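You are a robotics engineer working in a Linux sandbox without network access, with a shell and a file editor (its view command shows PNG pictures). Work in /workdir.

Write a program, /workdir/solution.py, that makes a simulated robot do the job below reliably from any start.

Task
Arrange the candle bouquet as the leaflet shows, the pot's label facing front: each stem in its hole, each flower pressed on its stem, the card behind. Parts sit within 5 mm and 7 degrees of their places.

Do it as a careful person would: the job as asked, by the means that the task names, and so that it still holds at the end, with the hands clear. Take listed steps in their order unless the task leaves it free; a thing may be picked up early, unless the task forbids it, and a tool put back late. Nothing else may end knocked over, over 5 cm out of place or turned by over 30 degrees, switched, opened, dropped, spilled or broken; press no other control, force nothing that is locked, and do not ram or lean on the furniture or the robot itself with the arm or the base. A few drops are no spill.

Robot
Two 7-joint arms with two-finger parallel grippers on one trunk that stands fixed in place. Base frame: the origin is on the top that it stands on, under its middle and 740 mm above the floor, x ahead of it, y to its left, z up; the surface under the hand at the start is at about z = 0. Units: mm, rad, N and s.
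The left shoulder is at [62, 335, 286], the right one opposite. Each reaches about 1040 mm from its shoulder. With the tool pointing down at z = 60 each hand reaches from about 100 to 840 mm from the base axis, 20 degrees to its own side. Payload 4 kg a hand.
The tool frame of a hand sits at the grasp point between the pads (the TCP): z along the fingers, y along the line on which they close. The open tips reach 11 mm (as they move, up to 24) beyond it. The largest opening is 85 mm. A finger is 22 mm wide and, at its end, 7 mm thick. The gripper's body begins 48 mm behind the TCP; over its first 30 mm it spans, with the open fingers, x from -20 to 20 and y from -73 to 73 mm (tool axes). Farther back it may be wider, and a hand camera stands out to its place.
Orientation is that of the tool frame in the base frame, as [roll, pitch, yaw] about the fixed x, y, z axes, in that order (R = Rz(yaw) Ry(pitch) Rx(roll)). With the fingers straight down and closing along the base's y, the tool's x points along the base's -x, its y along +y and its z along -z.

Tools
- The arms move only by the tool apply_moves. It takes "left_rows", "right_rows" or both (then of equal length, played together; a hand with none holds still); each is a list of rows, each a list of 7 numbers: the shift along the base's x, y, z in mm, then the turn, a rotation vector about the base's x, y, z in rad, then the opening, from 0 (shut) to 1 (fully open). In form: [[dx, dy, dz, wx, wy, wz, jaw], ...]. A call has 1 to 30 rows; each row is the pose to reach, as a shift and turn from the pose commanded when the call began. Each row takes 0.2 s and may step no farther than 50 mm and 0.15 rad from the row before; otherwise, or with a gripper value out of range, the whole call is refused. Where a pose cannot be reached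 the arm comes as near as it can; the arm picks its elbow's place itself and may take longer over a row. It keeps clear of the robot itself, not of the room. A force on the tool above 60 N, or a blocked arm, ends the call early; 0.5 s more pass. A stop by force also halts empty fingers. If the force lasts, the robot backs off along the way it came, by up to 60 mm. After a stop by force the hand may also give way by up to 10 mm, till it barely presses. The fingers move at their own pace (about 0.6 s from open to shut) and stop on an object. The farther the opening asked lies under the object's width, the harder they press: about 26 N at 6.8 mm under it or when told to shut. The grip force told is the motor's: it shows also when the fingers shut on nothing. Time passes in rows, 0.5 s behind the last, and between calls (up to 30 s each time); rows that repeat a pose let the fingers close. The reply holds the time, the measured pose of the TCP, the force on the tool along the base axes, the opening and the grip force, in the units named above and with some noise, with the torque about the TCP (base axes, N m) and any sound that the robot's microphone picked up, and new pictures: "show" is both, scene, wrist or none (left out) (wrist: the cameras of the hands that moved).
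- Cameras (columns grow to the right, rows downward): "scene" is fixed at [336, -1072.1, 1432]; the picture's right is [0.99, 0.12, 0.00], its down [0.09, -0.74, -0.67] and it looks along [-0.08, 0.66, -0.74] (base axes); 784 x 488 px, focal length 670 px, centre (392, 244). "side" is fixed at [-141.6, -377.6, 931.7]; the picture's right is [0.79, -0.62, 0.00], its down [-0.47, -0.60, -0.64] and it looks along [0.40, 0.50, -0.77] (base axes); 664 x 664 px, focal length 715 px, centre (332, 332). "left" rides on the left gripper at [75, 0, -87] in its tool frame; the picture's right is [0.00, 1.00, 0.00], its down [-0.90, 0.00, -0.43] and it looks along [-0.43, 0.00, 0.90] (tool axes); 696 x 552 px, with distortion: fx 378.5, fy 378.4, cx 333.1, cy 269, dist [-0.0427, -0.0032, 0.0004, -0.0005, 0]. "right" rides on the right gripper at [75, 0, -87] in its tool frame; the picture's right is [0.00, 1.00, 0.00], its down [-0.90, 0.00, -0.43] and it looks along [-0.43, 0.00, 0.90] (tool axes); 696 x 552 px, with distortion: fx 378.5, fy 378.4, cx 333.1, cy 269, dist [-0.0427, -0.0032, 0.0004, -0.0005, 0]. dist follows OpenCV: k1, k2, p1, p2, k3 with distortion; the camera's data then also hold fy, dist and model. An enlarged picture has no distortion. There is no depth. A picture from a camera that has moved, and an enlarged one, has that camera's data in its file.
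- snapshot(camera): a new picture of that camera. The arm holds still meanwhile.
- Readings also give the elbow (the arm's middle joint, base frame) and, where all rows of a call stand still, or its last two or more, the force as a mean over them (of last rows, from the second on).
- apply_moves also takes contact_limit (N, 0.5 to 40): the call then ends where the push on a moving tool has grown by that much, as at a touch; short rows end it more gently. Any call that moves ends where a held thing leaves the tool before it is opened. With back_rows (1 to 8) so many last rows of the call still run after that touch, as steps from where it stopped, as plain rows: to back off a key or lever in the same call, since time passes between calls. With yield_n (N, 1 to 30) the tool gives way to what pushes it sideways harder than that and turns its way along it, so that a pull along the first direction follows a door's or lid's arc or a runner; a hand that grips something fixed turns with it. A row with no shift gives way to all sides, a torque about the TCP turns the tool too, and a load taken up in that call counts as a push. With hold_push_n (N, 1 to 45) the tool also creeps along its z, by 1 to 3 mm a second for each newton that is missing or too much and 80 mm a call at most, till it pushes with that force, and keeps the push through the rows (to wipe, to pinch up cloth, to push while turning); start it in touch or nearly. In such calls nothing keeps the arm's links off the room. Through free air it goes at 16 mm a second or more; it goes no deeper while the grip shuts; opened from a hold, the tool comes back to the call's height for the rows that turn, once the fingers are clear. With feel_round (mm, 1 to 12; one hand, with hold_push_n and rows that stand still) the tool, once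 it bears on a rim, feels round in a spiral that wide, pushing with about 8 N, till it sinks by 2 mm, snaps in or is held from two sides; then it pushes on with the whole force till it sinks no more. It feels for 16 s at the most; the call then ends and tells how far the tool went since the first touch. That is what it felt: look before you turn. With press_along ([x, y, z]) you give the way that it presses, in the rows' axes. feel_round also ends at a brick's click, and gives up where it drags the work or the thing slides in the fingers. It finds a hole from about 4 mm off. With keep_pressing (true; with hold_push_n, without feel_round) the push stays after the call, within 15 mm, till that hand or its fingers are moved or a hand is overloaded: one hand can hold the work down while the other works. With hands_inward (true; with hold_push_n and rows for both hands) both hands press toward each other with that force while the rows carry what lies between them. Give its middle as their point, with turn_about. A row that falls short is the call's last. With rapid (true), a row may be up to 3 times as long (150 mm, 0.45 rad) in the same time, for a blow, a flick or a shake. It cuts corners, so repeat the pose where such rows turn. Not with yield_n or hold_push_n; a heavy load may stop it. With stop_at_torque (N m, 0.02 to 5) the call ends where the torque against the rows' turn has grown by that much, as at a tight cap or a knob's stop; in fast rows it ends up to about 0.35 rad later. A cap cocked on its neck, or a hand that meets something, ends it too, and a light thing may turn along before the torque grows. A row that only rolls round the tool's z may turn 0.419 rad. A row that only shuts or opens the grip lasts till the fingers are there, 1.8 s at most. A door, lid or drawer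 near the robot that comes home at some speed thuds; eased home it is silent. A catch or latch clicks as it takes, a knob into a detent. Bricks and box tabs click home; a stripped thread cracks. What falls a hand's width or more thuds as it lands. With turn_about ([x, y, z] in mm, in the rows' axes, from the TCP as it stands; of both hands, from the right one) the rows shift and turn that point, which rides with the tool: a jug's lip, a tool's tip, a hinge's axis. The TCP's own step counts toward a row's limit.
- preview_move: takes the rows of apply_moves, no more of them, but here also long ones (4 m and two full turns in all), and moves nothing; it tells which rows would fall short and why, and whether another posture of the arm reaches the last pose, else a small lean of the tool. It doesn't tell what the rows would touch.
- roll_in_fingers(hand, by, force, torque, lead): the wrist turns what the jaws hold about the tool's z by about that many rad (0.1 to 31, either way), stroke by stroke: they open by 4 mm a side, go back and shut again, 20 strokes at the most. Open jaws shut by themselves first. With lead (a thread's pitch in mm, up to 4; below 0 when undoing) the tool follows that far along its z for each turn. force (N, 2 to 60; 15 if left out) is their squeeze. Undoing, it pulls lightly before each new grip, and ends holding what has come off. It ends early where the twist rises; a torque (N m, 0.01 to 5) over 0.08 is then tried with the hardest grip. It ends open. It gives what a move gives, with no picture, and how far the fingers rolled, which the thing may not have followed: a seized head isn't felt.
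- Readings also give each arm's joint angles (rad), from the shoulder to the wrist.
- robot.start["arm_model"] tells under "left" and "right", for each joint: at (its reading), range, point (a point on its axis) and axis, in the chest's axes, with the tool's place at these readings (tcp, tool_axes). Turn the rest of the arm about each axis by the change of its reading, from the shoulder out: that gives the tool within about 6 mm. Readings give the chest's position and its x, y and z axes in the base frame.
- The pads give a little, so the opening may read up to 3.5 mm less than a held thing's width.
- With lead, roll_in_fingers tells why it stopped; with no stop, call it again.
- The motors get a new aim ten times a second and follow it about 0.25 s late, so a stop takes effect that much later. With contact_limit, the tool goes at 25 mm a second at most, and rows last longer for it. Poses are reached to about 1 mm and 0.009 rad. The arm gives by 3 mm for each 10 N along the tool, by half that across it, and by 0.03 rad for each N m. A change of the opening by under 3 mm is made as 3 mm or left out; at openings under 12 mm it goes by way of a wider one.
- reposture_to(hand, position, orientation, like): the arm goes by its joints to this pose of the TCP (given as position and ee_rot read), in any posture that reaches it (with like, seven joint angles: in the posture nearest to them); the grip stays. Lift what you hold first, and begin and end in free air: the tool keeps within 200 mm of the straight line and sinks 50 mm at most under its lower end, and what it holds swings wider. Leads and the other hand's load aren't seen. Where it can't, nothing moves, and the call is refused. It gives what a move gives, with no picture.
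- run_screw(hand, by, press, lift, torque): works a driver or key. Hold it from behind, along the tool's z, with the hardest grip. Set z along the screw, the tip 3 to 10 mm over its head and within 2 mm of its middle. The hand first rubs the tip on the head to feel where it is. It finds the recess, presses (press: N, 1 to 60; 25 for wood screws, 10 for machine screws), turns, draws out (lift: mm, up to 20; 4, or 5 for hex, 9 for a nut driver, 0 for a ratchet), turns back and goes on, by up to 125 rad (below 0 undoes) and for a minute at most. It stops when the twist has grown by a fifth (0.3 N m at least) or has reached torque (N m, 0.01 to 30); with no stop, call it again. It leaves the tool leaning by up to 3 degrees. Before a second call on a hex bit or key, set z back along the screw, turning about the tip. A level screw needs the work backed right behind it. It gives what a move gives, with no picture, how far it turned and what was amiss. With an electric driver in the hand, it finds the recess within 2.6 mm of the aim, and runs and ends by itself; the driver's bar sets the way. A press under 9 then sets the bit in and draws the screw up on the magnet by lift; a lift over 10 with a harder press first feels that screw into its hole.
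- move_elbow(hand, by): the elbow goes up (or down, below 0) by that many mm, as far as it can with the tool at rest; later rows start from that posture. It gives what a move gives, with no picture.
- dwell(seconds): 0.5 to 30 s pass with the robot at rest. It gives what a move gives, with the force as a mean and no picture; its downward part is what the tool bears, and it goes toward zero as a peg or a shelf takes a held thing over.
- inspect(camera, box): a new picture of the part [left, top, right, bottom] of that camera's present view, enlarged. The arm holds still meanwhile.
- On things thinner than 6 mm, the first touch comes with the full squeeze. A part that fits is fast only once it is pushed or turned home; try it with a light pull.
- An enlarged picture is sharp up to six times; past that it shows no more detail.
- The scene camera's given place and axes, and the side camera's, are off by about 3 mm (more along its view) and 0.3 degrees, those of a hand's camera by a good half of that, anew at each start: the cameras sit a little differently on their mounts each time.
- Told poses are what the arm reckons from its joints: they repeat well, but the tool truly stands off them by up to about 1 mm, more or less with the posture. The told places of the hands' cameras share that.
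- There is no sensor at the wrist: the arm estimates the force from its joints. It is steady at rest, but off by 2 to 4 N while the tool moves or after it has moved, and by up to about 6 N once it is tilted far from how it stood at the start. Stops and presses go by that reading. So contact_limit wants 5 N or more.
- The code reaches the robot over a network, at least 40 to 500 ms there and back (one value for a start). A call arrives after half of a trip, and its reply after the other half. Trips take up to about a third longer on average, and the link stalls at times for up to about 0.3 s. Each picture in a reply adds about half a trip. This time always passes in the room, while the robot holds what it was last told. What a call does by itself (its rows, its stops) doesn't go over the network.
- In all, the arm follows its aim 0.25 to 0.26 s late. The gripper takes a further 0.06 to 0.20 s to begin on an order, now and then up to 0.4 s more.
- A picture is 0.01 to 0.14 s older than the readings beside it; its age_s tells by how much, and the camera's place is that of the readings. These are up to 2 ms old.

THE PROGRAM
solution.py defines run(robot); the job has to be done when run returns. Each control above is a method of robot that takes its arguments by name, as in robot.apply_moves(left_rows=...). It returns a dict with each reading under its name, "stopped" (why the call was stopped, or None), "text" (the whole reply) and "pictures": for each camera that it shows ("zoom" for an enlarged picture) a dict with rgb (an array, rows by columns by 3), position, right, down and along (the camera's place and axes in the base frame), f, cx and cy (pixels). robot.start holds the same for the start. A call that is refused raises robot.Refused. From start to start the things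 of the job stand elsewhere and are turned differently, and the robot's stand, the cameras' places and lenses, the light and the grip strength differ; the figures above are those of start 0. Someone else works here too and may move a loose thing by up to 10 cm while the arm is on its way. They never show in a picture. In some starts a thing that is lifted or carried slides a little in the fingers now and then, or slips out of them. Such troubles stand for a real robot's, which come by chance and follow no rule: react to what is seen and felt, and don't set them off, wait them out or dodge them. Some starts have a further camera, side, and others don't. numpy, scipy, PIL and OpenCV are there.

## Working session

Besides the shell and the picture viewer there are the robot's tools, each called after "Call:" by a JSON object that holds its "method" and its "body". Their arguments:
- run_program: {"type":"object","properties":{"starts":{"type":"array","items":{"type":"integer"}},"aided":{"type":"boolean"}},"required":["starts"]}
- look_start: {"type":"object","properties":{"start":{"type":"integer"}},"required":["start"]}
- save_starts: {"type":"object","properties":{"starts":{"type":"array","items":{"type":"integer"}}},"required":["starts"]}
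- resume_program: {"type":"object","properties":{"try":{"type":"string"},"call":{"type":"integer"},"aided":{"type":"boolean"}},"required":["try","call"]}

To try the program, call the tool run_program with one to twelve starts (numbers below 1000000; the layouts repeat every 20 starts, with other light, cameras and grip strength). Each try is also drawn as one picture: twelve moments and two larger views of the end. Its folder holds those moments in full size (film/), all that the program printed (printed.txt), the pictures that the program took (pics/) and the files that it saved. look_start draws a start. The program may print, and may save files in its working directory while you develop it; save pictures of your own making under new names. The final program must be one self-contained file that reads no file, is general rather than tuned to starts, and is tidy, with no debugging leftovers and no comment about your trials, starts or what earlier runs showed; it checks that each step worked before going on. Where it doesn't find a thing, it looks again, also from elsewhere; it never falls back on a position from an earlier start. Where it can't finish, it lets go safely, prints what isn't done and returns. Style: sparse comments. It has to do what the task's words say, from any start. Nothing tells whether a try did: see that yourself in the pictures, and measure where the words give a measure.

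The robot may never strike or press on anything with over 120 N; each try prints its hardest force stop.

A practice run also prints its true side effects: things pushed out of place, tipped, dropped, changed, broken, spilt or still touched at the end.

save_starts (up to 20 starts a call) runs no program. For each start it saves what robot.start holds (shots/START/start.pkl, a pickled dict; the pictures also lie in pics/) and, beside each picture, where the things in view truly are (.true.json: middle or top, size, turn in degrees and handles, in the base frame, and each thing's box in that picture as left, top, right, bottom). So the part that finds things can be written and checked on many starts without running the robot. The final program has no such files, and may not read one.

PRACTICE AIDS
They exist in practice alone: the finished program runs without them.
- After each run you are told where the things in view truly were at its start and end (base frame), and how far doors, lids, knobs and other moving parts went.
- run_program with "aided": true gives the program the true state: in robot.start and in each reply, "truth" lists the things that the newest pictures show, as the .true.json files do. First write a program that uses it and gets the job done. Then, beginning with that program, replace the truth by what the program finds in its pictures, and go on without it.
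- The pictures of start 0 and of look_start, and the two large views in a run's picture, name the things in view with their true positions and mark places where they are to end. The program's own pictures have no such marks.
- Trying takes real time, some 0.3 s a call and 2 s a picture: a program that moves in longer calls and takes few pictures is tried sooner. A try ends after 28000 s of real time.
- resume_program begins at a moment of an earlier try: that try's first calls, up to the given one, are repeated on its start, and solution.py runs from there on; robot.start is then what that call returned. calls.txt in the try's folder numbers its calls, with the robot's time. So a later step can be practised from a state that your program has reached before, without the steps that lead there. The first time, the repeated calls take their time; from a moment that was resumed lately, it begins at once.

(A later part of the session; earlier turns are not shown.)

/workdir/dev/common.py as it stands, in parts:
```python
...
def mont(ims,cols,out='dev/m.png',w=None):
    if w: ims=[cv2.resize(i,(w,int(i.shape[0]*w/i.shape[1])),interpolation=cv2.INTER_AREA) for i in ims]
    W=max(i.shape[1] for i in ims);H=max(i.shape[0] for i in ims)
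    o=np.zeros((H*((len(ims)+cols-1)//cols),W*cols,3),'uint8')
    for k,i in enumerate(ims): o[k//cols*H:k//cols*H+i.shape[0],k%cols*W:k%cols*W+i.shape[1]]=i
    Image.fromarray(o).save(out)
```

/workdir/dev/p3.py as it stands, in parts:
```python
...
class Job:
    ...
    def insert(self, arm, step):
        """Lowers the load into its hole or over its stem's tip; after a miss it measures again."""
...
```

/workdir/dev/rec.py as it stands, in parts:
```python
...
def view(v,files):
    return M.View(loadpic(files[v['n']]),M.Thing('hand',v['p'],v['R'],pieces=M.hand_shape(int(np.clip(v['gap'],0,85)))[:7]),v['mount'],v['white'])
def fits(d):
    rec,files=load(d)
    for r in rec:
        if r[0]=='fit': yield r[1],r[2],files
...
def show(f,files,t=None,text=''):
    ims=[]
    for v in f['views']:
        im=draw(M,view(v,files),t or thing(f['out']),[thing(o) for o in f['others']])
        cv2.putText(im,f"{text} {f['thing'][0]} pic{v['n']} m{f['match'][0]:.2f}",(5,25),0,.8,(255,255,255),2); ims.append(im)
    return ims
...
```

Call:
{"method": "run_program", "body": {"starts": [0,1,2,3], "aided": true}}

```text
start 0: the program ran to its end; ended at 1362 s after 584 calls; force stops 0; side effects: none; picture: runs/018_start0/film.png
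truly, at the start (base frame, mm): long stem middle [438.0, 220.0, 78.0], turned -90.0 degrees; medium stem middle [339.0, 221.0, 63.0], turned -90.0 degrees; medium stem middle [389.0, 221.0, 63.0], turned -90.0 degrees; short stem middle [240.0, 220.0, 48.0], turned -90.0 degrees; short stem middle [190.0, 220.0, 48.0], turned -90.0 degrees; short stem middle [290.0, 220.0, 48.0], turned -90.0 degrees; card pick middle [317.0, 329.0, 98.0], turned -90.0 degrees; wax rose middle [315.0, -270.0, 49.0], turned -90.0 degrees; wax tulip middle [410.0, -270.0, 51.0], turned -90.0 degrees; wax tulip middle [220.0, -175.0, 51.0], turned -90.0 degrees; wax daisy middle [220.0, -270.0, 45.0], turned -90.0 degrees; wax rose middle [410.0, -175.0, 49.0], turned -90.0 degrees; wax daisy middle [315.0, -175.0, 45.0], turned -90.0 degrees; flower pot middle [315.0, 30.0, 44.0], turned -90.0 degrees; bouquet leaflet middle [585.0, 30.0, 133.0], turned -90.0 degrees; pale work board middle [315.0, 30.0, 19.0], turned -90.0 degrees
truly, at the end (base frame, mm): long stem middle [316.0, 29.0, 103.0], turned -164.0 degrees; medium stem middle [343.0, 80.0, 88.0], turned -104.0 degrees; medium stem middle [342.0, -18.0, 88.0], turned -74.0 degrees; short stem middle [258.0, 30.0, 73.0], turned -90.0 degrees; short stem middle [288.0, -19.0, 73.0], turned -100.0 degrees; short stem middle [287.0, 79.0, 73.0], turned -89.0 degrees; card pick middle [372.0, 29.0, 123.0], turned -90.0 degrees; wax rose middle [316.0, 27.0, 182.0], turned -87.0 degrees; wax tulip middle [340.0, -17.0, 154.0], turned -84.0 degrees; wax tulip middle [342.0, 82.0, 154.0], turned 123.0 degrees; wax daisy middle [289.0, -18.0, 118.0], turned -150.0 degrees; wax rose middle [256.0, 30.0, 122.0], turned -91.0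 degrees; wax daisy middle [288.0, 80.0, 118.0], turned -90.0 degrees
DROP ('tulip', 1) 0.07 [486 hover] tulip at hole 1: it slipped out of the fingers
DROP ('long', 6) 0.09 [709 hover] long stem at hole 6: it slipped out of the fingers
[826 pick] long stem at hole 6: it cannot be reached
[932 pick] long stem at hole 6: it cannot be reached
[977 overview] long stem at hole 6: the arm was stopped on its way
[1086 pick] long stem at hole 6: it cannot be reached
The bouquet is arranged.
t 1361.4 pics 155 cpu 126 MB 395

start 1: the program ran to its end; ended at 860 s after 420 calls; force stops 0; side effects: none; picture: runs/018_start1/film.png
truly, at the start (base frame, mm): long stem middle [438.0, 120.0, 78.0], turned -90.0 degrees; medium stem middle [339.0, 121.0, 63.0], turned -90.0 degrees; medium stem middle [389.0, 121.0, 63.0], turned -90.0 degrees; short stem middle [240.0, 120.0, 48.0], turned -90.0 degrees; short stem middle [190.0, 120.0, 48.0], turned -90.0 degrees; short stem middle [290.0, 120.0, 48.0], turned -90.0 degrees; card pick middle [317.0, 229.0, 98.0], turned -90.0 degrees; wax rose middle [315.0, -370.0, 49.0], turned -90.0 degrees; wax tulip middle [410.0, -370.0, 51.0], turned -90.0 degrees; wax tulip middle [220.0, -275.0, 51.0], turned -90.0 degrees; wax daisy middle [220.0, -370.0, 45.0], turned -90.0 degrees; wax rose middle [410.0, -275.0, 49.0], turned -90.0 degrees; wax daisy middle [315.0, -275.0, 45.0], turned -90.0 degrees; bouquet leaflet middle [585.0, -102.0, 133.0], turned -90.0 degrees; flower pot middle [315.0, -70.0, 44.0], turned -90.0 degrees; pale work board middle [315.0, -70.0, 19.0], turned -90.0 degrees
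truly, at the end (base frame, mm): long stem middle [438.0, 120.0, 78.0], turned -90.0 degrees; medium stem middle [340.0, 120.0, 63.0], turned -90.0 degrees; medium stem middle [390.0, 120.0, 63.0], turned -90.0 degrees; short stem middle [259.0, -70.0, 73.0], turned -91.0 degrees; short stem middle [287.0, -118.0, 73.0], turned -77.0 degrees; short stem middle [287.0, -21.0, 73.0], turned -105.0 degrees; card pick middle [319.0, 229.0, 97.0], turned -91.0 degrees; wax rose middle [315.0, -370.0, 49.0], turned -90.0 degrees; wax tulip middle [410.0, -370.0, 51.0], turned -90.0 degrees; wax tulip middle [220.0, -275.0, 51.0], turned -90.0 degrees; wax daisy middle [212.0, -323.0, 30.0], turned -79.0 degrees; wax rose middle [260.0, -72.0, 122.0], turned -90.0 degrees; wax daisy middle [288.0, -20.0, 118.0], turned -91.0 degrees
DROP ('daisy', 4) 0.19 [303 hover] daisy at hole 4: it slipped out of the fingers
[383 pick] daisy at hole 4: it cannot be reached
[462 pick] daisy at hole 4: it cannot be reached
[544 pick] daisy at hole 4: it cannot be reached
[627 pick] daisy at hole 4: it cannot be reached
[707 pick] daisy at hole 4: it cannot be reached
[782 pick] daisy at hole 4: it cannot be reached
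[860 pick] daisy at hole 4: it cannot be reached
Not done: daisy at hole 4, medium stem at hole 1, medium stem at hole 5, tulip at hole 1, tulip at hole 5, long stem at hole 6, rose at hole 6, card at hole 0
t 860.0 pics 134 cpu 102 MB 392

start 2: the program ran to its end; ended at 1040 s after 525 calls; force stops 1, the hardest at 67 N; side effects: stem2 is still touched; picture: runs/018_start2/film.png
truly, at the start (base frame, mm): long stem middle [488.0, 220.0, 78.0], turned -90.0 degrees; medium stem middle [389.0, 221.0, 63.0], turned -90.0 degrees; medium stem middle [439.0, 221.0, 63.0], turned -90.0 degrees; short stem middle [290.0, 220.0, 48.0], turned -90.0 degrees; short stem middle [240.0, 220.0, 48.0], turned -90.0 degrees; short stem middle [340.0, 220.0, 48.0], turned -90.0 degrees; card pick middle [367.0, 328.0, 98.0], turned -90.0 degrees; wax rose middle [365.0, -270.0, 49.0], turned -90.0 degrees; wax tulip middle [460.0, -270.0, 51.0], turned -90.0 degrees; wax tulip middle [270.0, -175.0, 51.0], turned -90.0 degrees; wax daisy middle [270.0, -270.0, 45.0], turned -90.0 degrees; wax rose middle [460.0, -175.0, 49.0], turned -90.0 degrees; wax daisy middle [365.0, -175.0, 45.0], turned -90.0 degrees; flower pot middle [365.0, 30.0, 44.0], turned -90.0 degrees; pale work board middle [365.0, 30.0, 19.0], turned -90.0 degrees; bouquet leaflet middle [635.0, 30.0, 133.0], turned -90.0 degrees
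truly, at the end (base frame, mm): long stem middle [488.0, 220.0, 78.0], turned -90.0 degrees; medium stem middle [393.0, 79.0, 88.0], turned -92.0 degrees; medium stem middle [408.0, -300.0, 425.0], turned -90.0 degrees; short stem middle [308.0, 30.0, 73.0], turned -92.0 degrees; short stem middle [337.0, -19.0, 73.0], turned -105.0 degrees; short stem middle [338.0, 78.0, 73.0], turned -91.0 degrees; card pick middle [371.0, 328.0, 97.0], turned -91.0 degrees; wax rose middle [365.0, -270.0, 49.0], turned -90.0 degrees; wax tulip middle [460.0, -270.0, 51.0], turned -90.0 degrees; wax tulip middle [270.0, -175.0, 51.0], turned -90.0 degrees; wax daisy middle [338.0, -20.0, 118.0], turned -91.0 degrees; wax rose middle [307.0, 30.0, 122.0], turned -109.0 degrees; wax daisy middle [339.0, 78.0, 118.0], turned -93.0 degrees
DROP ('rose', 3) 0.82 [358 hover] rose at hole 3: it slipped out of the fingers
[453 pick] rose at hole 3: it cannot be reached
[564 do] rose at hole 3: it did not snap on
[722 hover] rose at hole 3: it has to be taken another way
[931 set_down] medium stem at hole 5: there is no place to set it down
[944 find_pot] medium stem at hole 5: the arm was stopped on its way
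[946 find_pot] medium stem at hole 5: the arm was stopped on its way
[954 find_pot] medium stem at hole 5: the arm was stopped on its way
[962 find_pot] medium stem at hole 5: the arm was stopped on its way
[991 set_down] medium stem at hole 5: there is no place to set it down
[1014 set_down] medium stem at hole 5: there is no place to set it down
[1040 set_down] medium stem at hole 5: there is no place to set it down
[1040 set_down] medium stem at hole 5: there is no place to set it down
[1040 set_down] medium stem at hole 5: there is no place to set it down
Not done: medium stem at hole 5, tulip at hole 1, tulip at hole 5, long stem at hole 6, rose at hole 6, card at hole 0
t 1039.8 pics 141 cpu 140 MB 394

start 3: the program ran to its end; ended at 720 s after 309 calls; force stops 0; side effects: none; picture: runs/018_start3/film.png
truly, at the start (base frame, mm): long stem middle [438.0, 170.0, 78.0], turned -90.0 degrees; medium stem middle [339.0, 171.0, 63.0], turned -90.0 degrees; medium stem middle [389.0, 171.0, 63.0], turned -90.0 degrees; short stem middle [240.0, 170.0, 48.0], turned -90.0 degrees; short stem middle [190.0, 170.0, 48.0], turned -90.0 degrees; short stem middle [290.0, 170.0, 48.0], turned -90.0 degrees; card pick middle [317.0, 279.0, 98.0], turned -90.0 degrees; wax rose middle [315.0, -320.0, 49.0], turned -90.0 degrees; wax tulip middle [410.0, -320.0, 51.0], turned -90.0 degrees; wax tulip middle [220.0, -225.0, 51.0], turned -90.0 degrees; wax daisy middle [220.0, -320.0, 45.0], turned -90.0 degrees; wax rose middle [410.0, -225.0, 49.0], turned -90.0 degrees; wax daisy middle [315.0, -225.0, 45.0], turned -90.0 degrees; flower pot middle [315.0, -20.0, 44.0], turned -90.0 degrees; pale work board middle [315.0, -20.0, 19.0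], turned -90.0 degrees; bouquet leaflet middle [592.0, -14.0, 133.0], turned -90.0 degrees
truly, at the end (base frame, mm): long stem middle [438.0, 170.0, 78.0], turned -90.0 degrees; medium stem middle [339.0, 171.0, 63.0], turned -90.0 degrees; medium stem middle [389.0, 171.0, 63.0], turned -90.0 degrees; short stem middle [259.0, -20.0, 73.0], turned -90.0 degrees; short stem middle [190.0, 170.0, 48.0], turned -90.0 degrees; short stem middle [306.0, 25.0, 108.0], turned -77.0 degrees; card pick middle [318.0, 279.0, 98.0], turned -90.0 degrees; wax rose middle [315.0, -320.0, 49.0], turned -90.0 degrees; wax tulip middle [410.0, -320.0, 51.0], turned -90.0 degrees; wax tulip middle [220.0, -225.0, 51.0], turned -90.0 degrees; wax daisy middle [220.0, -320.0, 45.0], turned -90.0 degrees; wax rose middle [410.0, -225.0, 49.0], turned -90.0 degrees; wax daisy middle [315.0, -225.0, 45.0], turned -90.0 degrees
DROP ('short', 2) 0.81 [194 hover] short stem at hole 2: it slipped out of the fingers
[325 find_missing] short stem at hole 2: a short was not found
[440 find_missing] short stem at hole 2: a short was not found
[566 find_missing] short stem at hole 2: a short was not found
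[693 find_missing] short stem at hole 2: a short was not found
[705 find_pot] short stem at hole 2: the arm was stopped on its way
[709 find_pot] short stem at hole 2: the arm was stopped on its way
[713 find_pot] short stem at hole 2: the arm was stopped on its way
Not done: short stem at hole 2, short stem at hole 4, rose at hole 3, daisy at hole 2, daisy at hole 4, medium stem at hole 1, medium stem at hole 5, tulip at hole 1, tulip at hole 5, long stem at hole 6, rose at hole 6, card at hole 0
t 720.4 pics 104 cpu 80 MB 392
```

View /workdir/runs/018_start3/film.png

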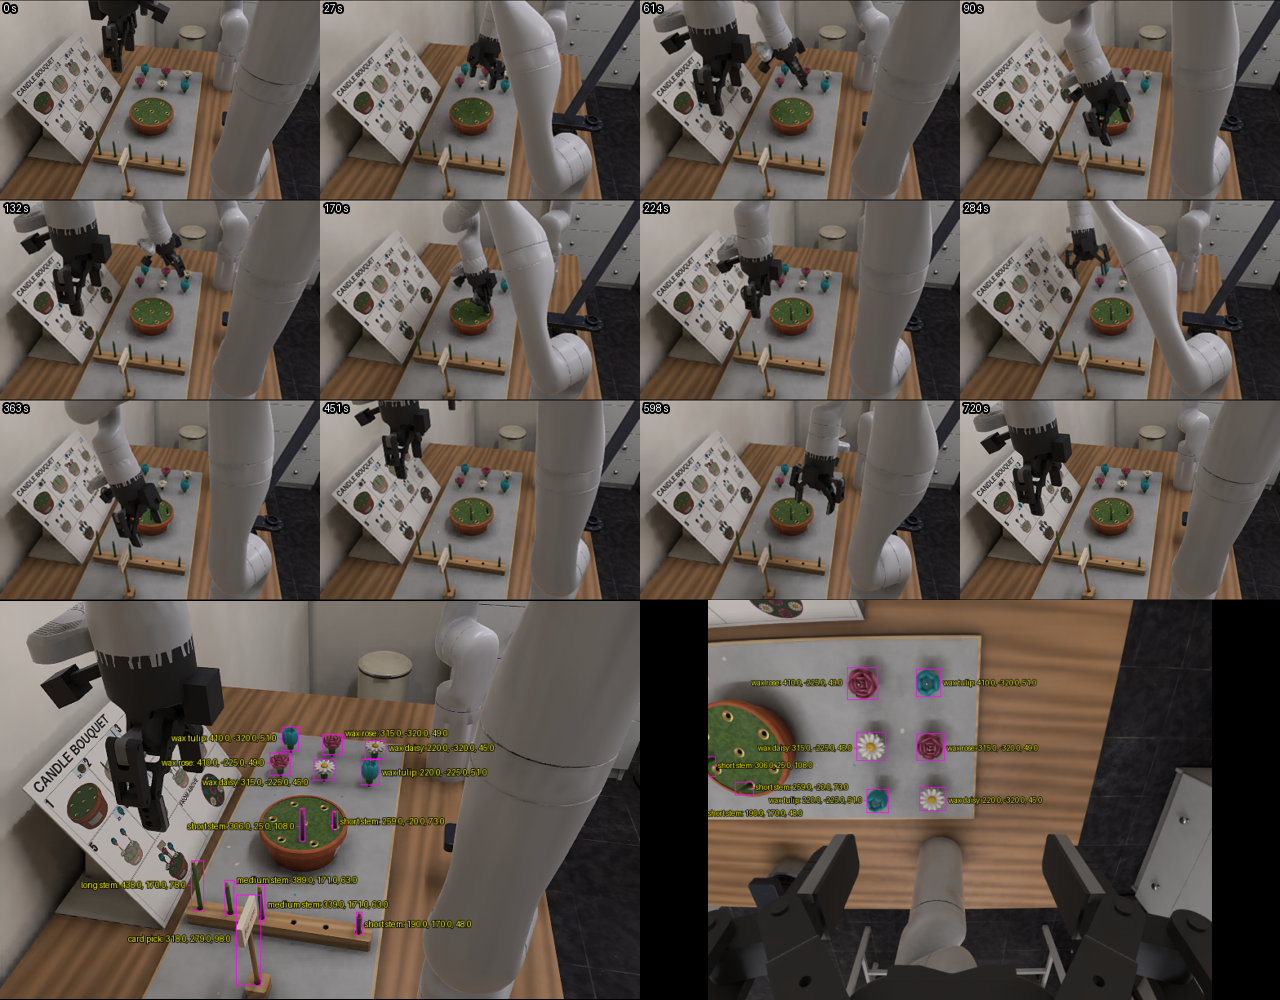

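```bash
cd /workdir; awk '$1>185' runs/018_start3/log.txt | grep -v '    \.' | cut -c1-190 | head -40; awk '$1>690' runs/018_start3/log.txt | cut -c1-260 | head -20
```

```text
 185.2 insert ['left', ('short', 2)]
 186.4 hover ['left', ('short', 2)]
 190.1 DROP ('short', 2) at [305.5  25.3 102. ]
 194.1 MISHAP in hover it slipped out of the fingers
 194.1 withdraw []
 198.6 recover []
 198.6 find_pot []
 203.7 face_front []
 203.7 find_label []
 216.4   fit track_pot pot pic [28] moved [2.  0.2 0.1] tilt 0.0 match [97.] err [ 0.   0.7 28.7] 0 0.3s
 216.4 overview []
 262.3   hunt short pics [29, 30, 31, 32, 33, 34] 2.8s truth [([259.0, -20.0, 73.0], 0), ([190.0, 170.0, 48.0], 0), ([306.0, 25.0, 108.0], 0)]
 262.3      cand [374.4 -17.9  80.3] tilt 71 score 0.54
 262.3      cand [310.1  -8.5 138. ] tilt 38 score 0.52
 262.3      cand [307.    9.  115.4] tilt 47 score 0.49
 262.3 look_closely []
 284.2   hunt short pics [35, 36, 37] 1.1s truth [([259.0, -20.0, 73.0], 0), ([190.0, 170.0, 48.0], 0), ([306.0, 25.0, 108.0], 0)]
 284.2      cand [345.2  22.   91.2] tilt 130 score 0.74
 284.2      cand [340.1  59.9  53.2] tilt 40 score 0.67
 284.2      cand [382.5 -38.1 154.9] tilt 129 score 0.60
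 284.2   fit look_closely short pic [35, 36, 37] moved [-2.1  6.2  1.8] tilt 136.3 match [ 5. 17. 28.] err [ 36.8   0.8 -17.6] 0 0.3s
 284.2   fit look_closely short pic [35, 36, 37] moved [-0.5  1.3  0. ] tilt 43.5 match [ 0. 18. 27.] err [ 34.5  34.7 -56.3] 0 0.3s
 284.2 look_closely []
 304.9   hunt short pics [38, 39, 40] 1.1s truth [([259.0, -20.0, 73.0], 0), ([190.0, 170.0, 48.0], 0), ([306.0, 25.0, 108.0], 0)]
 304.9      cand [281.5  43.5  56. ] tilt 19 score 0.76
 304.9      cand [271.7  29.6  89.3] tilt 125 score 0.67
 304.9      cand [287.7  27.  159.7] tilt 12 score 0.66
 304.9   fit look_closely short pic [38, 39, 40] moved [-0.1  1.7 -0.1] tilt 21.1 match [18. 22. 10.] err [-23.7  17.9 -52.5] 0 0.3s
 304.9   fit look_closely short pic [38, 39, 40] moved [-1.9  0.5  1.1] tilt 129.1 match [23. 48. 18.] err [-36.2   2.9 -19.7] 0 0.3s
 304.9 look_closely []
 325.1   hunt short pics [41, 42, 43] 1.2s truth [([259.0, -20.0, 73.0], 0), ([190.0, 170.0, 48.0], 0), ([306.0, 25.0, 108.0], 0)]
 325.1      cand [283.3  42.4  70.5] tilt 11 score 0.74
 325.1      cand [249.5 -20.1  80.7] tilt 122 score 0.67
 325.1      cand [267.8  26.9  89.8] tilt 128 score 0.64
 325.1   fit look_closely short pic [41, 42, 43] moved [ 0.7  3.6 -2.3] tilt 15.9 match [28. 29.  3.] err [-20.7  18.4 -40.5] 0 0.4s
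 325.1   fit look_closely short pic [41, 42, 43] moved [ 9.6 -3.9  6.7] tilt 128.5 match [28.  0. 26.] err [-4.6  0.  11.1] 0 0.1s
 325.1 MISHAP in find_missing a short was not found
 325.1 withdraw []
 329.4 recover []
 329.4 find_pot []
 692.7     . r 11 [311.9  11.9 313.1] F [0.6 1.1 0.2] g 85.3 0.0 q [ 0.6  0.7 -1.   1.1  0.5  1.9 -0.1] 
 692.7   hunt short pics [98, 99, 100] 1.4s truth [([259.0, -20.0, 73.0], 0), ([190.0, 170.0, 48.0], 0), ([306.0, 25.0, 108.0], 0)]
 692.7      cand [342.1 -47.9 123.4] tilt 35 score 0.66
 692.7      cand [305.1  10.7 160.3] tilt 22 score 0.64
 692.7      cand [272.6 -26.3 194.8] tilt 37 score 0.60
 692.7   fit look_closely short pic [98, 99, 100] moved [-4.7 -1.4  1.2] tilt 39.8 match [ 6. 10. 30.] err [ 33.6 -72.8  14.9] 0 0.4s
 692.7   fit look_closely short pic [98, 99, 100] moved [ 0.7 -0.3 -0.2] tilt 24.3 match [32. 14.  9.] err [ -1.1 -16.5  51.4] 0 0.4s
 692.7 MISHAP in find_missing a short was not found
 692.7 withdraw []
 696.8     . r 4 [312.1  11.7 379.9] F [0.2 1.1 0.1] g 85.3 0.3 q [ 0.8  0.6 -0.5  0.9  0.3  2.1  0.1] 
 696.8 recover []
 696.8 find_pot []
 698.2     . l 3 [359.9 309.3 509.2] F [0.5 0.5 1.9] g 85.3 0.1 q [ 0.3  0.   0.3  1.2 -0.   1.9 -0.1] 
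 700.2     . l 3 [399.9 201.7 510.7] F [1.6 0.4 1.9] g 85.3 0.0 q [ 0.5  0.2  0.2  1.  -0.   2.  -0.3] 
 702.2     . l 3 [399.9 199.9 390.5] F [0.7 0.4 0.9] g 85.3 0.1 q [ 0.5  0.1  0.1  1.5 -0.   1.6 -0.3] 
 704.8     . r 4 [312.   11.4 395.2] F [ 1.7  0.7 -0.5] g 85.3 0.0 q [1.1 0.6 0.2 0.9 0.  2.1 0.4] ['right hand out of reach, approached as far as the arm can: row 1 (row ']
 704.8 MISHAP in find_pot the arm was stopped on its way
 704.8 withdraw []
 704.8 recover []
 704.8 find_pot []
```

```bash
cd /workdir; for s in 0 1 2; do echo == $s; awk '/DROP/{f=1} f' runs/018_start$s/log.txt | grep -E 'DROP|MISHAP|hunt|look_closely .*pic|take .*pic|set_down|cand' | awk '/cand/{c++; if(c>1)next} /hunt/{c=0} 1' | cut -c1-175 | head -34; done
```

```text
== 0
 481.8 DROP ('tulip', 1) at [ 220.2 -175.7  113.1]
 486.5 MISHAP in hover it slipped out of the fingers
 559.3   hunt tulip pics [60, 61, 62, 63, 64, 65] 2.6s truth [([410.0, -270.0, 51.0], 0), ([215.0, -168.0, 55.0], 20)]
 559.3      cand [ 216.8 -171.4   44.1] tilt 17 score 0.95
 584.0   hunt tulip pics [66, 67, 68] 1.2s truth [([410.0, -270.0, 51.0], 0), ([215.0, -168.0, 55.0], 20)]
 584.0      cand [ 217.3 -171.4   52.5] tilt 19 score 0.99
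 584.0   fit look_closely tulip pic [66, 67, 68] moved [-4.4  1.8  1.4] tilt 18.5 match [ 98. 100.  99.] err [-0.1 -0.3 -1. ] 20 0.4s
 584.0   fit look_closely tulip pic [66, 67, 68] moved [0.2 0.3 0.5] tilt 80.8 match [16.  0. 12.] err [-23.2  19.5 -32.8] 20 0.5s
 594.2   fit take tulip pic [69] moved [-0.5 -0.2  0.3] tilt 18.7 match [94.] err [-0.2 -0.2 -0.8] 20 0.2s
 639.7   fit take tulip pic [74] moved [0.2 0.7 0.2] tilt 0.3 match [92.] err [-0.4  0.4 -0.8] 0 0.2s
 692.5   fit take long pic [79] moved [ 0.4 -1.  -0.2] tilt 2.0 match [85.] err [ 0.8 -1.3 -1.2] 2 0.2s
 704.0 DROP ('long', 6) at [441.2 217.3 110.9]
 708.6 MISHAP in hover it slipped out of the fingers
 790.8   hunt long pics [84, 85, 86, 87, 88, 89] 3.0s truth [([437.0, 222.0, 78.0], 4)]
 790.8      cand [436.5 220.1  76.7] tilt 172 score 0.84
 818.2   hunt long pics [90, 91, 92] 1.3s truth [([437.0, 222.0, 78.0], 4)]
 818.2      cand [438.1 219.3  70.3] tilt 177 score 0.87
 818.2   fit look_closely long pic [90, 91, 92] moved [-0.8  3.4 -4. ] tilt 176.1 match [81. 88. 84.] err [  1.3  -1.8 -11.6] 4 0.2s
 818.2   fit look_closely long pic [90, 91, 92] moved [ 1.1 -1.  -0.5] tilt 3.9 match [60. 63. 55.] err [-0.4 -0.8 16.7] 4 0.5s
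 825.7 MISHAP in pick it cannot be reached
 897.7   hunt long pics [97, 98, 99, 100, 101, 102] 3.1s truth [([437.0, 222.0, 78.0], 4)]
 897.7      cand [436.5 220.   76.6] tilt 172 score 0.84
 924.8   hunt long pics [103, 104, 105] 1.4s truth [([437.0, 222.0, 78.0], 4)]
 924.8      cand [431.9 219.6  97.7] tilt 7 score 0.86
 924.8   fit look_closely long pic [103, 104, 105] moved [0.  0.3 3.6] tilt 3.7 match [60. 33. 65.] err [-1.1 -0.8 23.6] 4 0.5s
 924.8   fit look_closely long pic [103, 104, 105] moved [-8.5 -1.9 -2.5] tilt 176.2 match [86. 78. 86.] err [ 0.7 -1.8 -6.8] 4 0.2s
 932.2 MISHAP in pick it cannot be reached
 976.6 MISHAP in overview the arm was stopped on its way
1048.9   hunt long pics [116, 117, 118, 119, 120, 121] 3.3s truth [([437.0, 222.0, 78.0], 4)]
1048.9      cand [437.3 220.5  76.1] tilt 5 score 0.78
1079.0   hunt long pics [122, 123, 124] 1.4s truth [([437.0, 222.0, 78.0], 4)]
1079.0      cand [438.1 220.3  71.9] tilt 173 score 0.86
1079.0   fit look_closely long pic [122, 123, 124] moved [ 3.7 -2.  -1. ] tilt 176.0 match [77. 83. 85.] err [ 1.3 -2.  -7.5] 4 0.2s
1079.0   fit look_closely long pic [122, 123, 124] moved [-0.3  0.7 -2.3] tilt 3.9 match [51. 59. 67.] err [-0.3 -1.  19.3] 4 0.5s
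== 1
 299.4 DROP ('daisy', 4) at [ 233.4 -313.4   91.9]
 303.3 MISHAP in hover it slipped out of the fingers
 362.9   hunt daisy pics [47, 48, 49, 50, 51, 52] 2.6s truth [([212.0, -323.0, 30.0], 56), ([288.0, -20.0, 118.0], 2)]
 362.9      cand [ 211.8 -321.6   33.5] tilt 59 score 0.82
 377.1   hunt daisy pics [53, 54, 55] 1.2s truth [([212.0, -323.0, 30.0], 56), ([288.0, -20.0, 118.0], 2)]
 377.1      cand [ 210.7 -320.2   32.3] tilt 52 score 0.98
 377.1   fit look_closely daisy pic [53, 54, 55] moved [ 2.6 -3.5 -0.4] tilt 58.1 match [87. 97. 96.] err [-0.6  0.7  0.1] 56 0.5s
 377.1   fit look_closely daisy pic [53, 54, 55] moved [ 9.5 -5.2 -6.6] tilt 74.2 match [33. 71. 17.] err [ -6.4 -12.5 -21.2] 56 0.5s
 383.4 MISHAP in pick it cannot be reached
 441.1   hunt daisy pics [60, 61, 62, 63, 64, 65] 2.6s truth [([212.0, -323.0, 30.0], 56), ([288.0, -20.0, 118.0], 2)]
 441.1      cand [ 212.4 -320.3   32.9] tilt 57 score 0.82
 457.3   hunt daisy pics [66, 67, 68] 1.1s truth [([212.0, -323.0, 30.0], 56), ([288.0, -20.0, 118.0], 2)]
 457.3      cand [ 211.1 -325.2   30.5] tilt 55 score 0.95
 457.3   fit look_closely daisy pic [66, 67, 68] moved [0.1 5.5 0.4] tilt 57.8 match [80. 79. 97.] err [-0.7  0.9  0.1] 56 0.4s
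 457.3   fit look_closely daisy pic [66, 67, 68] moved [ 6.8 -1.9 -3.2] tilt 74.4 match [21. 16. 75.] err [ -7.2 -12.9 -20.8] 56 0.4s
 462.5 MISHAP in pick it cannot be reached
 519.8   hunt daisy pics [73, 74, 75, 76, 77, 78] 2.7s truth [([212.0, -323.0, 30.0], 56), ([288.0, -20.0, 118.0], 2)]
 519.8      cand [ 214.1 -323.6   35.9] tilt 85 score 0.74
 537.8   hunt daisy pics [79, 80, 81] 1.1s truth [([212.0, -323.0, 30.0], 56), ([288.0, -20.0, 118.0], 2)]
 537.8      cand [ 211.2 -324.9   31.6] tilt 65 score 0.90
 537.8   fit look_closely daisy pic [79, 80, 81] moved [-1.9  9.1 -3.3] tilt 58.5 match [96. 94. 93.] err [-0.7  0.8  0.3] 56 0.5s
 537.8   fit look_closely daisy pic [79, 80, 81] moved [-2.3  5.   3.4] tilt 46.9 match [ 5. 44.  3.] err [ 12.8 -27.2  42.5] 56 0.4s
 544.1 MISHAP in pick it cannot be reached
 598.0   hunt daisy pics [86, 87, 88, 89, 90, 91] 2.8s truth [([212.0, -323.0, 30.0], 56), ([288.0, -20.0, 118.0], 2)]
 598.0      cand [ 214.  -322.1   31.1] tilt 68 score 0.81
 614.6   hunt daisy pics [92, 93, 94] 1.3s truth [([212.0, -323.0, 30.0], 56), ([288.0, -20.0, 118.0], 2)]
 614.6      cand [ 212.9 -320.2   32.9] tilt 54 score 0.96
 614.6   fit look_closely daisy pic [92, 93, 94] moved [-0.2 -2.7 -2.6] tilt 56.9 match [76. 97. 70.] err [-0.3  1.  -0.5] 56 0.5s
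 614.6   fit look_closely daisy pic [92, 93, 94] moved [-4.1  5.6 -1. ] tilt 50.4 match [28. 16. 62.] err [ 1.8 16.8 22.4] 56 0.5s
 626.9 MISHAP in pick it cannot be reached
 684.4   hunt daisy pics [99, 100, 101, 102, 103, 104] 2.8s truth [([212.0, -323.0, 30.0], 56), ([288.0, -20.0, 118.0], 2)]
 684.4      cand [ 211.8 -322.9   34. ] tilt 59 score 0.74
 701.0   hunt daisy pics [105, 106, 107] 1.3s truth [([212.0, -323.0, 30.0], 56), ([288.0, -20.0, 118.0], 2)]
 701.0      cand [ 213.1 -321.1   35.3] tilt 62 score 0.97
== 2
 354.2 DROP ('rose', 3) at [328.    4.9 130.1]
 357.9 MISHAP in hover it slipped out of the fingers
 425.4   hunt rose pics [52, 53, 54, 55, 56, 57] 2.8s truth [([365.0, -270.0, 49.0], 0), ([328.0, 5.0, 98.0], 0)]
 425.4      cand [327.7  12.7  99.9] tilt 67 score 0.87
 446.1   hunt rose pics [58, 59, 60] 1.1s truth [([365.0, -270.0, 49.0], 0), ([328.0, 5.0, 98.0], 0)]
 446.1      cand [333.3  -0.6 105.9] tilt 93 score 0.95
 446.1   fit look_closely rose pic [58, 59, 60] moved [-0.5  5.2  1.2] tilt 98.5 match [46. 72. 48.] err [ 3.2 -2.8  6.6] 0 0.4s
 446.1   fit look_closely rose pic [58, 59, 60] moved [-5.3  1.   5.3] tilt 17.6 match [57. 51. 95.] err [ -3.8   4.8 -11.6] 0 0.3s
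 452.9 MISHAP in pick it cannot be reached
 512.7   hunt rose pics [65, 66, 67, 68, 69, 70] 2.6s truth [([365.0, -270.0, 49.0], 0), ([328.0, 5.0, 98.0], 0)]
 512.7      cand [326.8  13.9 100.7] tilt 69 score 0.87
 528.6   hunt rose pics [71, 72, 73] 1.2s truth [([365.0, -270.0, 49.0], 0), ([328.0, 5.0, 98.0], 0)]
 528.6      cand [314.6   9.4  99.1] tilt 74 score 0.98
 528.6   fit look_closely rose pic [71, 72, 73] moved [ 3.3 -7.3 -4.6] tilt 67.5 match [89. 49. 75.] err [-8.6  1.6 -1. ] 0 0.4s
 528.6   fit look_closely rose pic [71, 72, 73] moved [-3.   4.  -3.9] tilt 70.6 match [57. 61. 59.] err [ 2.9 -8.2  5.1] 0 0.5s
 536.9   fit take rose pic [74] moved [-0.3  4.1 -0. ] tilt 67.3 match [62.] err [-9.5  4.5 -0.9] 0 0.2s
 564.5 MISHAP in do it did not snap on
 629.5   hunt rose pics [82, 83, 84, 85, 86, 87] 2.9s truth [([365.0, -270.0, 49.0], 0), ([135.0, 122.0, 20.0], 142)]
 629.5      cand [136.4 120.6  22.7] tilt 136 score 0.84
 651.6   hunt rose pics [88, 89, 90] 1.1s truth [([365.0, -270.0, 49.0], 0), ([135.0, 122.0, 20.0], 142)]
 651.6      cand [137.6 115.8  27.6] tilt 72 score 0.95
 651.6   fit look_closely rose pic [88, 89, 90] moved [-3.5  1.6  7.8] tilt 83.2 match [26. 35. 82.] err [ 1.6 -4.7 10.8] 142 0.5s
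 651.6   fit look_closely rose pic [88, 89, 90] moved [-0.3 -4.2  3.6] tilt 96.0 match [17. 49. 23.] err [  8.6  -1.3 -16.5] 142 0.5s
 679.3   hunt rose pics [91, 92, 93] 1.3s truth [([365.0, -270.0, 49.0], 0), ([135.0, 122.0, 20.0], 142)]
 679.3      cand [136.1 117.2  28. ] tilt 98 score 0.91
 679.3   fit look_closely rose pic [91, 92, 93] moved [-0.1 -4.2  7.3] tilt 126.3 match [81. 55. 60.] err [ 3.1 -2.3  4.1] 142 0.5s
 679.3   fit look_closely rose pic [91, 92, 93] moved [-1.7  0.3 -2. ] tilt 82.8 match [ 9. 42.  9.] err [  9.2  -5.5 -27.3] 142 0.5s
 690.2   fit take rose pic [94] moved [-1.4 -0.3  0. ] tilt 126.7 match [60.] err [ 2.1 -2.3  4. ] 142 0.2s
 701.2 set_down ['right']
 721.8 MISHAP in hover it has to be taken another way
 776.7   hunt rose pics [99, 100, 101, 102, 103, 104] 2.8s truth [([365.0, -270.0, 49.0], 0), ([414.0, -121.0, 31.0], 60)]
 776.7      cand [ 412.5 -123.    31.5] tilt 64 score 0.93
 796.3   hunt rose pics [105, 106, 107] 1.3s truth [([365.0, -270.0, 49.0], 0), ([414.0, -121.0, 31.0], 60)]
 796.3      cand [ 413.7 -123.7   33.3] tilt 61 score 0.92
```

```bash
cd /workdir; python3 - <<'E'
import sys; sys.path.insert(0,'dev')
from rec import *
ims=[]
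for d,n in (('runs/018_start0',2),('runs/018_start1',1),('runs/018_start2',3)):
    k=0
    for tag,f,files in fits(d):
        if tag=='look_closely' and sorted(f['match'])[-2]>.5 and k<n:
            if k and f['views'][0]['n']==last: continue
            last=f['views'][0]['n']; k+=1; ims+=show(f,files,text=d[-1])[:2]
mont(ims,4,w=390)
E
```

```text
(no output)
```

View /workdir/dev/m.png

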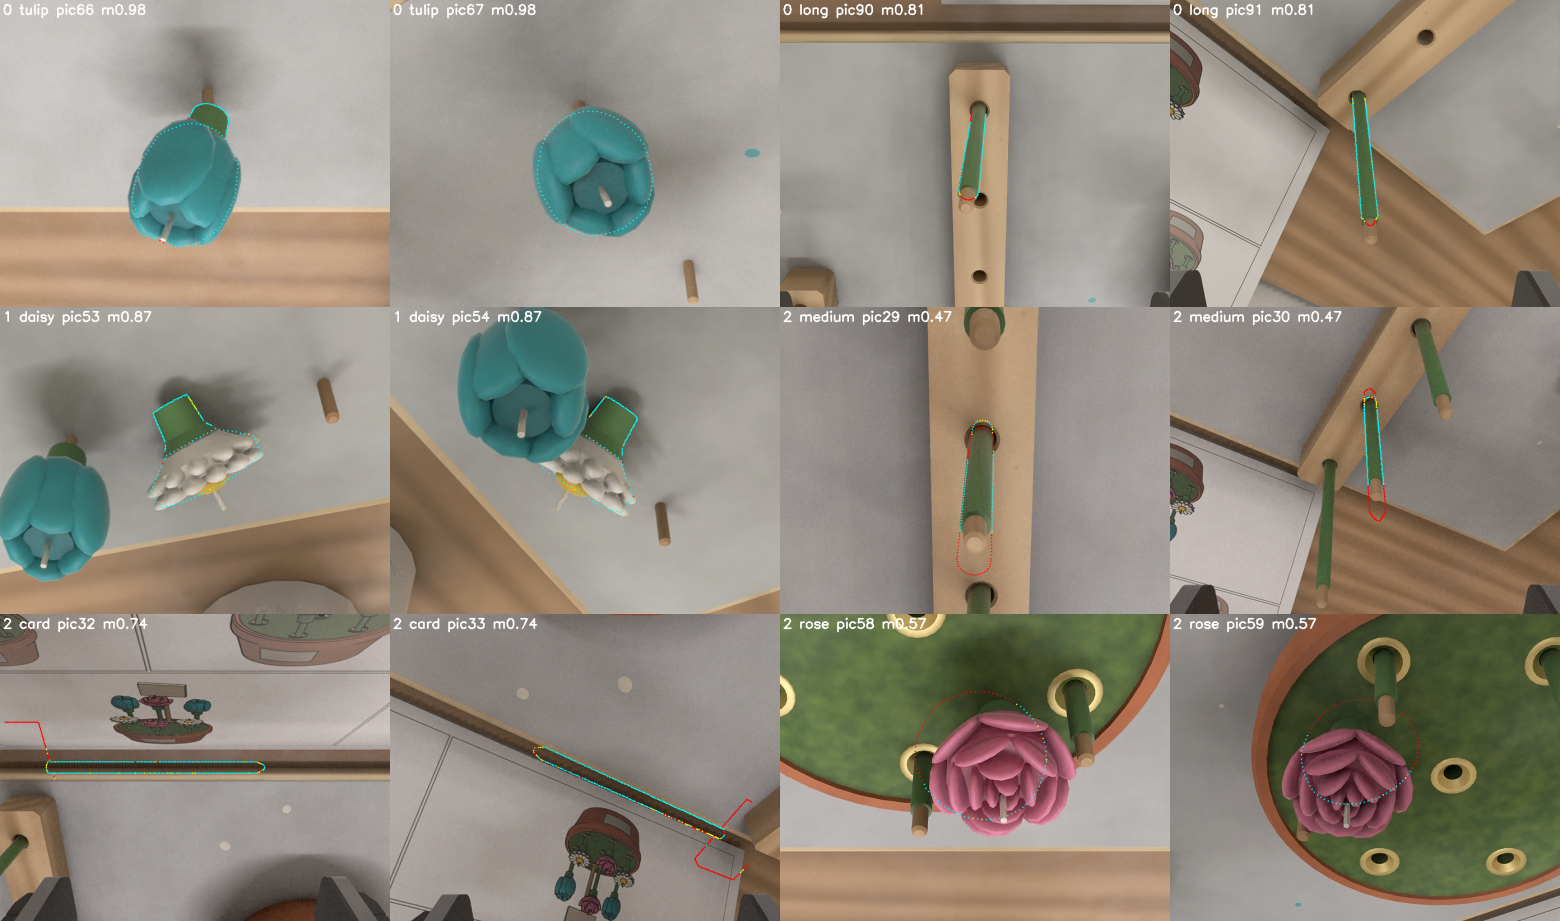

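```bash
cd /workdir; grep -E 'fit survey|found|MISHAP|hunt' runs/018_start2/log.txt | head -32 | cut -c1-150 | grep -v 'found [rtds]'; python3 - <<'E'
import sys; sys.path.insert(0,'dev')
from rec import *
ims=[]
for tag,f,files in fits('runs/018_start2'):
    if tag=='survey' and f['thing'][0] in('card',): ims+=show(f,files)[:3]
for tag,f,files in fits('runs/018_start3'):
    if tag=='look_closely' and f['views'][0]['n']==41: ims+=[view(v,files).picture['rgb'] for v in f['views']]; break
mont(ims,3,w=520)
E
```

```text
 107.0   fit survey medium pic [12, 13, 14, 15, 16, 17] moved [ 4.5 -1.4 -0.7] tilt 1.8 match [49. 82. 89.  0.  0. 10.] err [ 2.3  0.7 -0.7] 2 0.4s
 107.0   fit survey short pic [12, 13, 14, 15, 16, 17] moved [ 4.4  0.1 -0.2] tilt 0.6 match [63. 58. 76.  0.  0.  3.] err [ 2.2  0.4 -0.2] 0 0.4s
 107.0   fit survey daisy pic [12, 13, 14, 15, 16, 17] moved [1.8 1.1 0.2] tilt 0.2 match [ 0.  0. 43. 96. 75. 75.] err [-1.3 -0.   0.2] 0 0.4s
 107.0   fit survey rose pic [12, 13, 14, 15, 16, 17] moved [-4.1 -2.8  0.1] tilt 0.6 match [ 0.  0. 49. 82. 97. 90.] err [ 0.1  0.1 -0.4] 0 0.4s
 107.0   fit survey short pic [12, 13, 14, 15, 16, 17] moved [4.4 0.3 0.1] tilt 0.5 match [51. 64. 67.  0.  0. 17.] err [2.1 0.3 0.1] 0 0.5s
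 107.0   fit survey short pic [12, 13, 14, 15, 16, 17] moved [ 0.7  0.3 -0. ] tilt 0.6 match [63. 57. 70.  0.  0.  0.] err [ 2.5  0.5 -0. ] 0 0.4s
 107.0   fit survey tulip pic [12, 13, 14, 15, 16, 17] moved [-4.6  1.1  0.4] tilt 0.3 match [ 0.  0. 33. 92. 99. 91.] err [-0.7 -0.   0.4] 0 0.5s
 107.0   fit survey tulip pic [12, 13, 14, 15, 16, 17] moved [0.7 0.1 0.4] tilt 0.2 match [  0.   0.  25. 100.  97.  96.] err [-1.3 -0.   0.4] 0 0.4s
 107.0   fit survey rose pic [12, 13, 14, 15, 16, 17] moved [0.4 0.  0.2] tilt 0.2 match [  0.   0.  47.  96.  93. 100.] err [-0.6 -0.1 -0.3] 0 0.4s
 107.0   fit survey daisy pic [12, 13, 14, 15, 16, 17] moved [-1.   0.3  0. ] tilt 0.2 match [ 0.  0. 40. 81. 82. 90.] err [-1.1  0.3  0. ] 0 0.4s
 107.0   fit survey medium pic [12, 13, 14, 15, 16, 17] moved [ 0.3 -0.2 -0.3] tilt 1.8 match [31. 78. 26.  0.  0. 28.] err [ 0.2  0.1 -0.3] 2 0.5s
 107.0   fit survey card pic [12, 13, 14, 15, 16, 17] moved [-3.   1.6  0.3] tilt 1.2 match [33. 53. 39.  0.  0. 18.] err [ 1.5  0.7 -0.2] 2 0.5s
 107.0   fit survey long pic [12, 13, 14, 15, 16, 17] moved [ 7.9  0.3 -0.1] tilt 3.3 match [40. 85. 82.  0.  0.  5.] err [ 2.2  0.5 -0.2] 2 0.5s
 107.0   fit survey medium pic [12, 13, 14, 15, 16, 17] moved [3.5 1.2 0.1] tilt 0.3 match [ 2. 43.  0.  0.  0. 12.] err [-117.2   -7.7    0.1] 2 0.5s
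 107.0   fit survey medium pic [12, 13, 14, 15, 16, 17] moved [ 0.3  0.5 -0.1] tilt 0.2 match [ 0.  0. 42.  0.  0.  0.] err [-136.9   33.6   -0.1] 2 0
 107.0   fit survey card pic [12, 13, 14, 15, 16, 17] moved [-0.4  4.6 -0.2] tilt 0.8 match [31.  6. 33.  0.  0. 21.] err [ 11.8 -18.6  -0.7] 2 0.5s
 107.0   found medium [392.4 220.6  12.3] [-0.  0.  1.]
 107.0   found long [493.9 220.2  12.9] [-0.1  0.   1. ]
 173.9   hunt medium pics [20, 21, 22, 23, 24, 25] 2.7s truth [([389.0, 221.0, 63.0], 2), ([439.0, 221.0, 63.0], 2)]
 200.9   hunt medium pics [26, 27, 28] 1.0s truth [([389.0, 221.0, 63.0], 2), ([439.0, 221.0, 63.0], 2)]
 222.2   hunt medium pics [29, 30, 31] 1.2s truth [([389.0, 221.0, 63.0], 2), ([439.0, 221.0, 63.0], 2)]
 222.2   hunt card pics [20, 21, 22, 23, 24, 25] 2.8s truth [([367.0, 328.0, 98.0], 2)]
 249.2   hunt card pics [32, 33, 34] 1.4s truth [([367.0, 328.0, 98.0], 2)]
```

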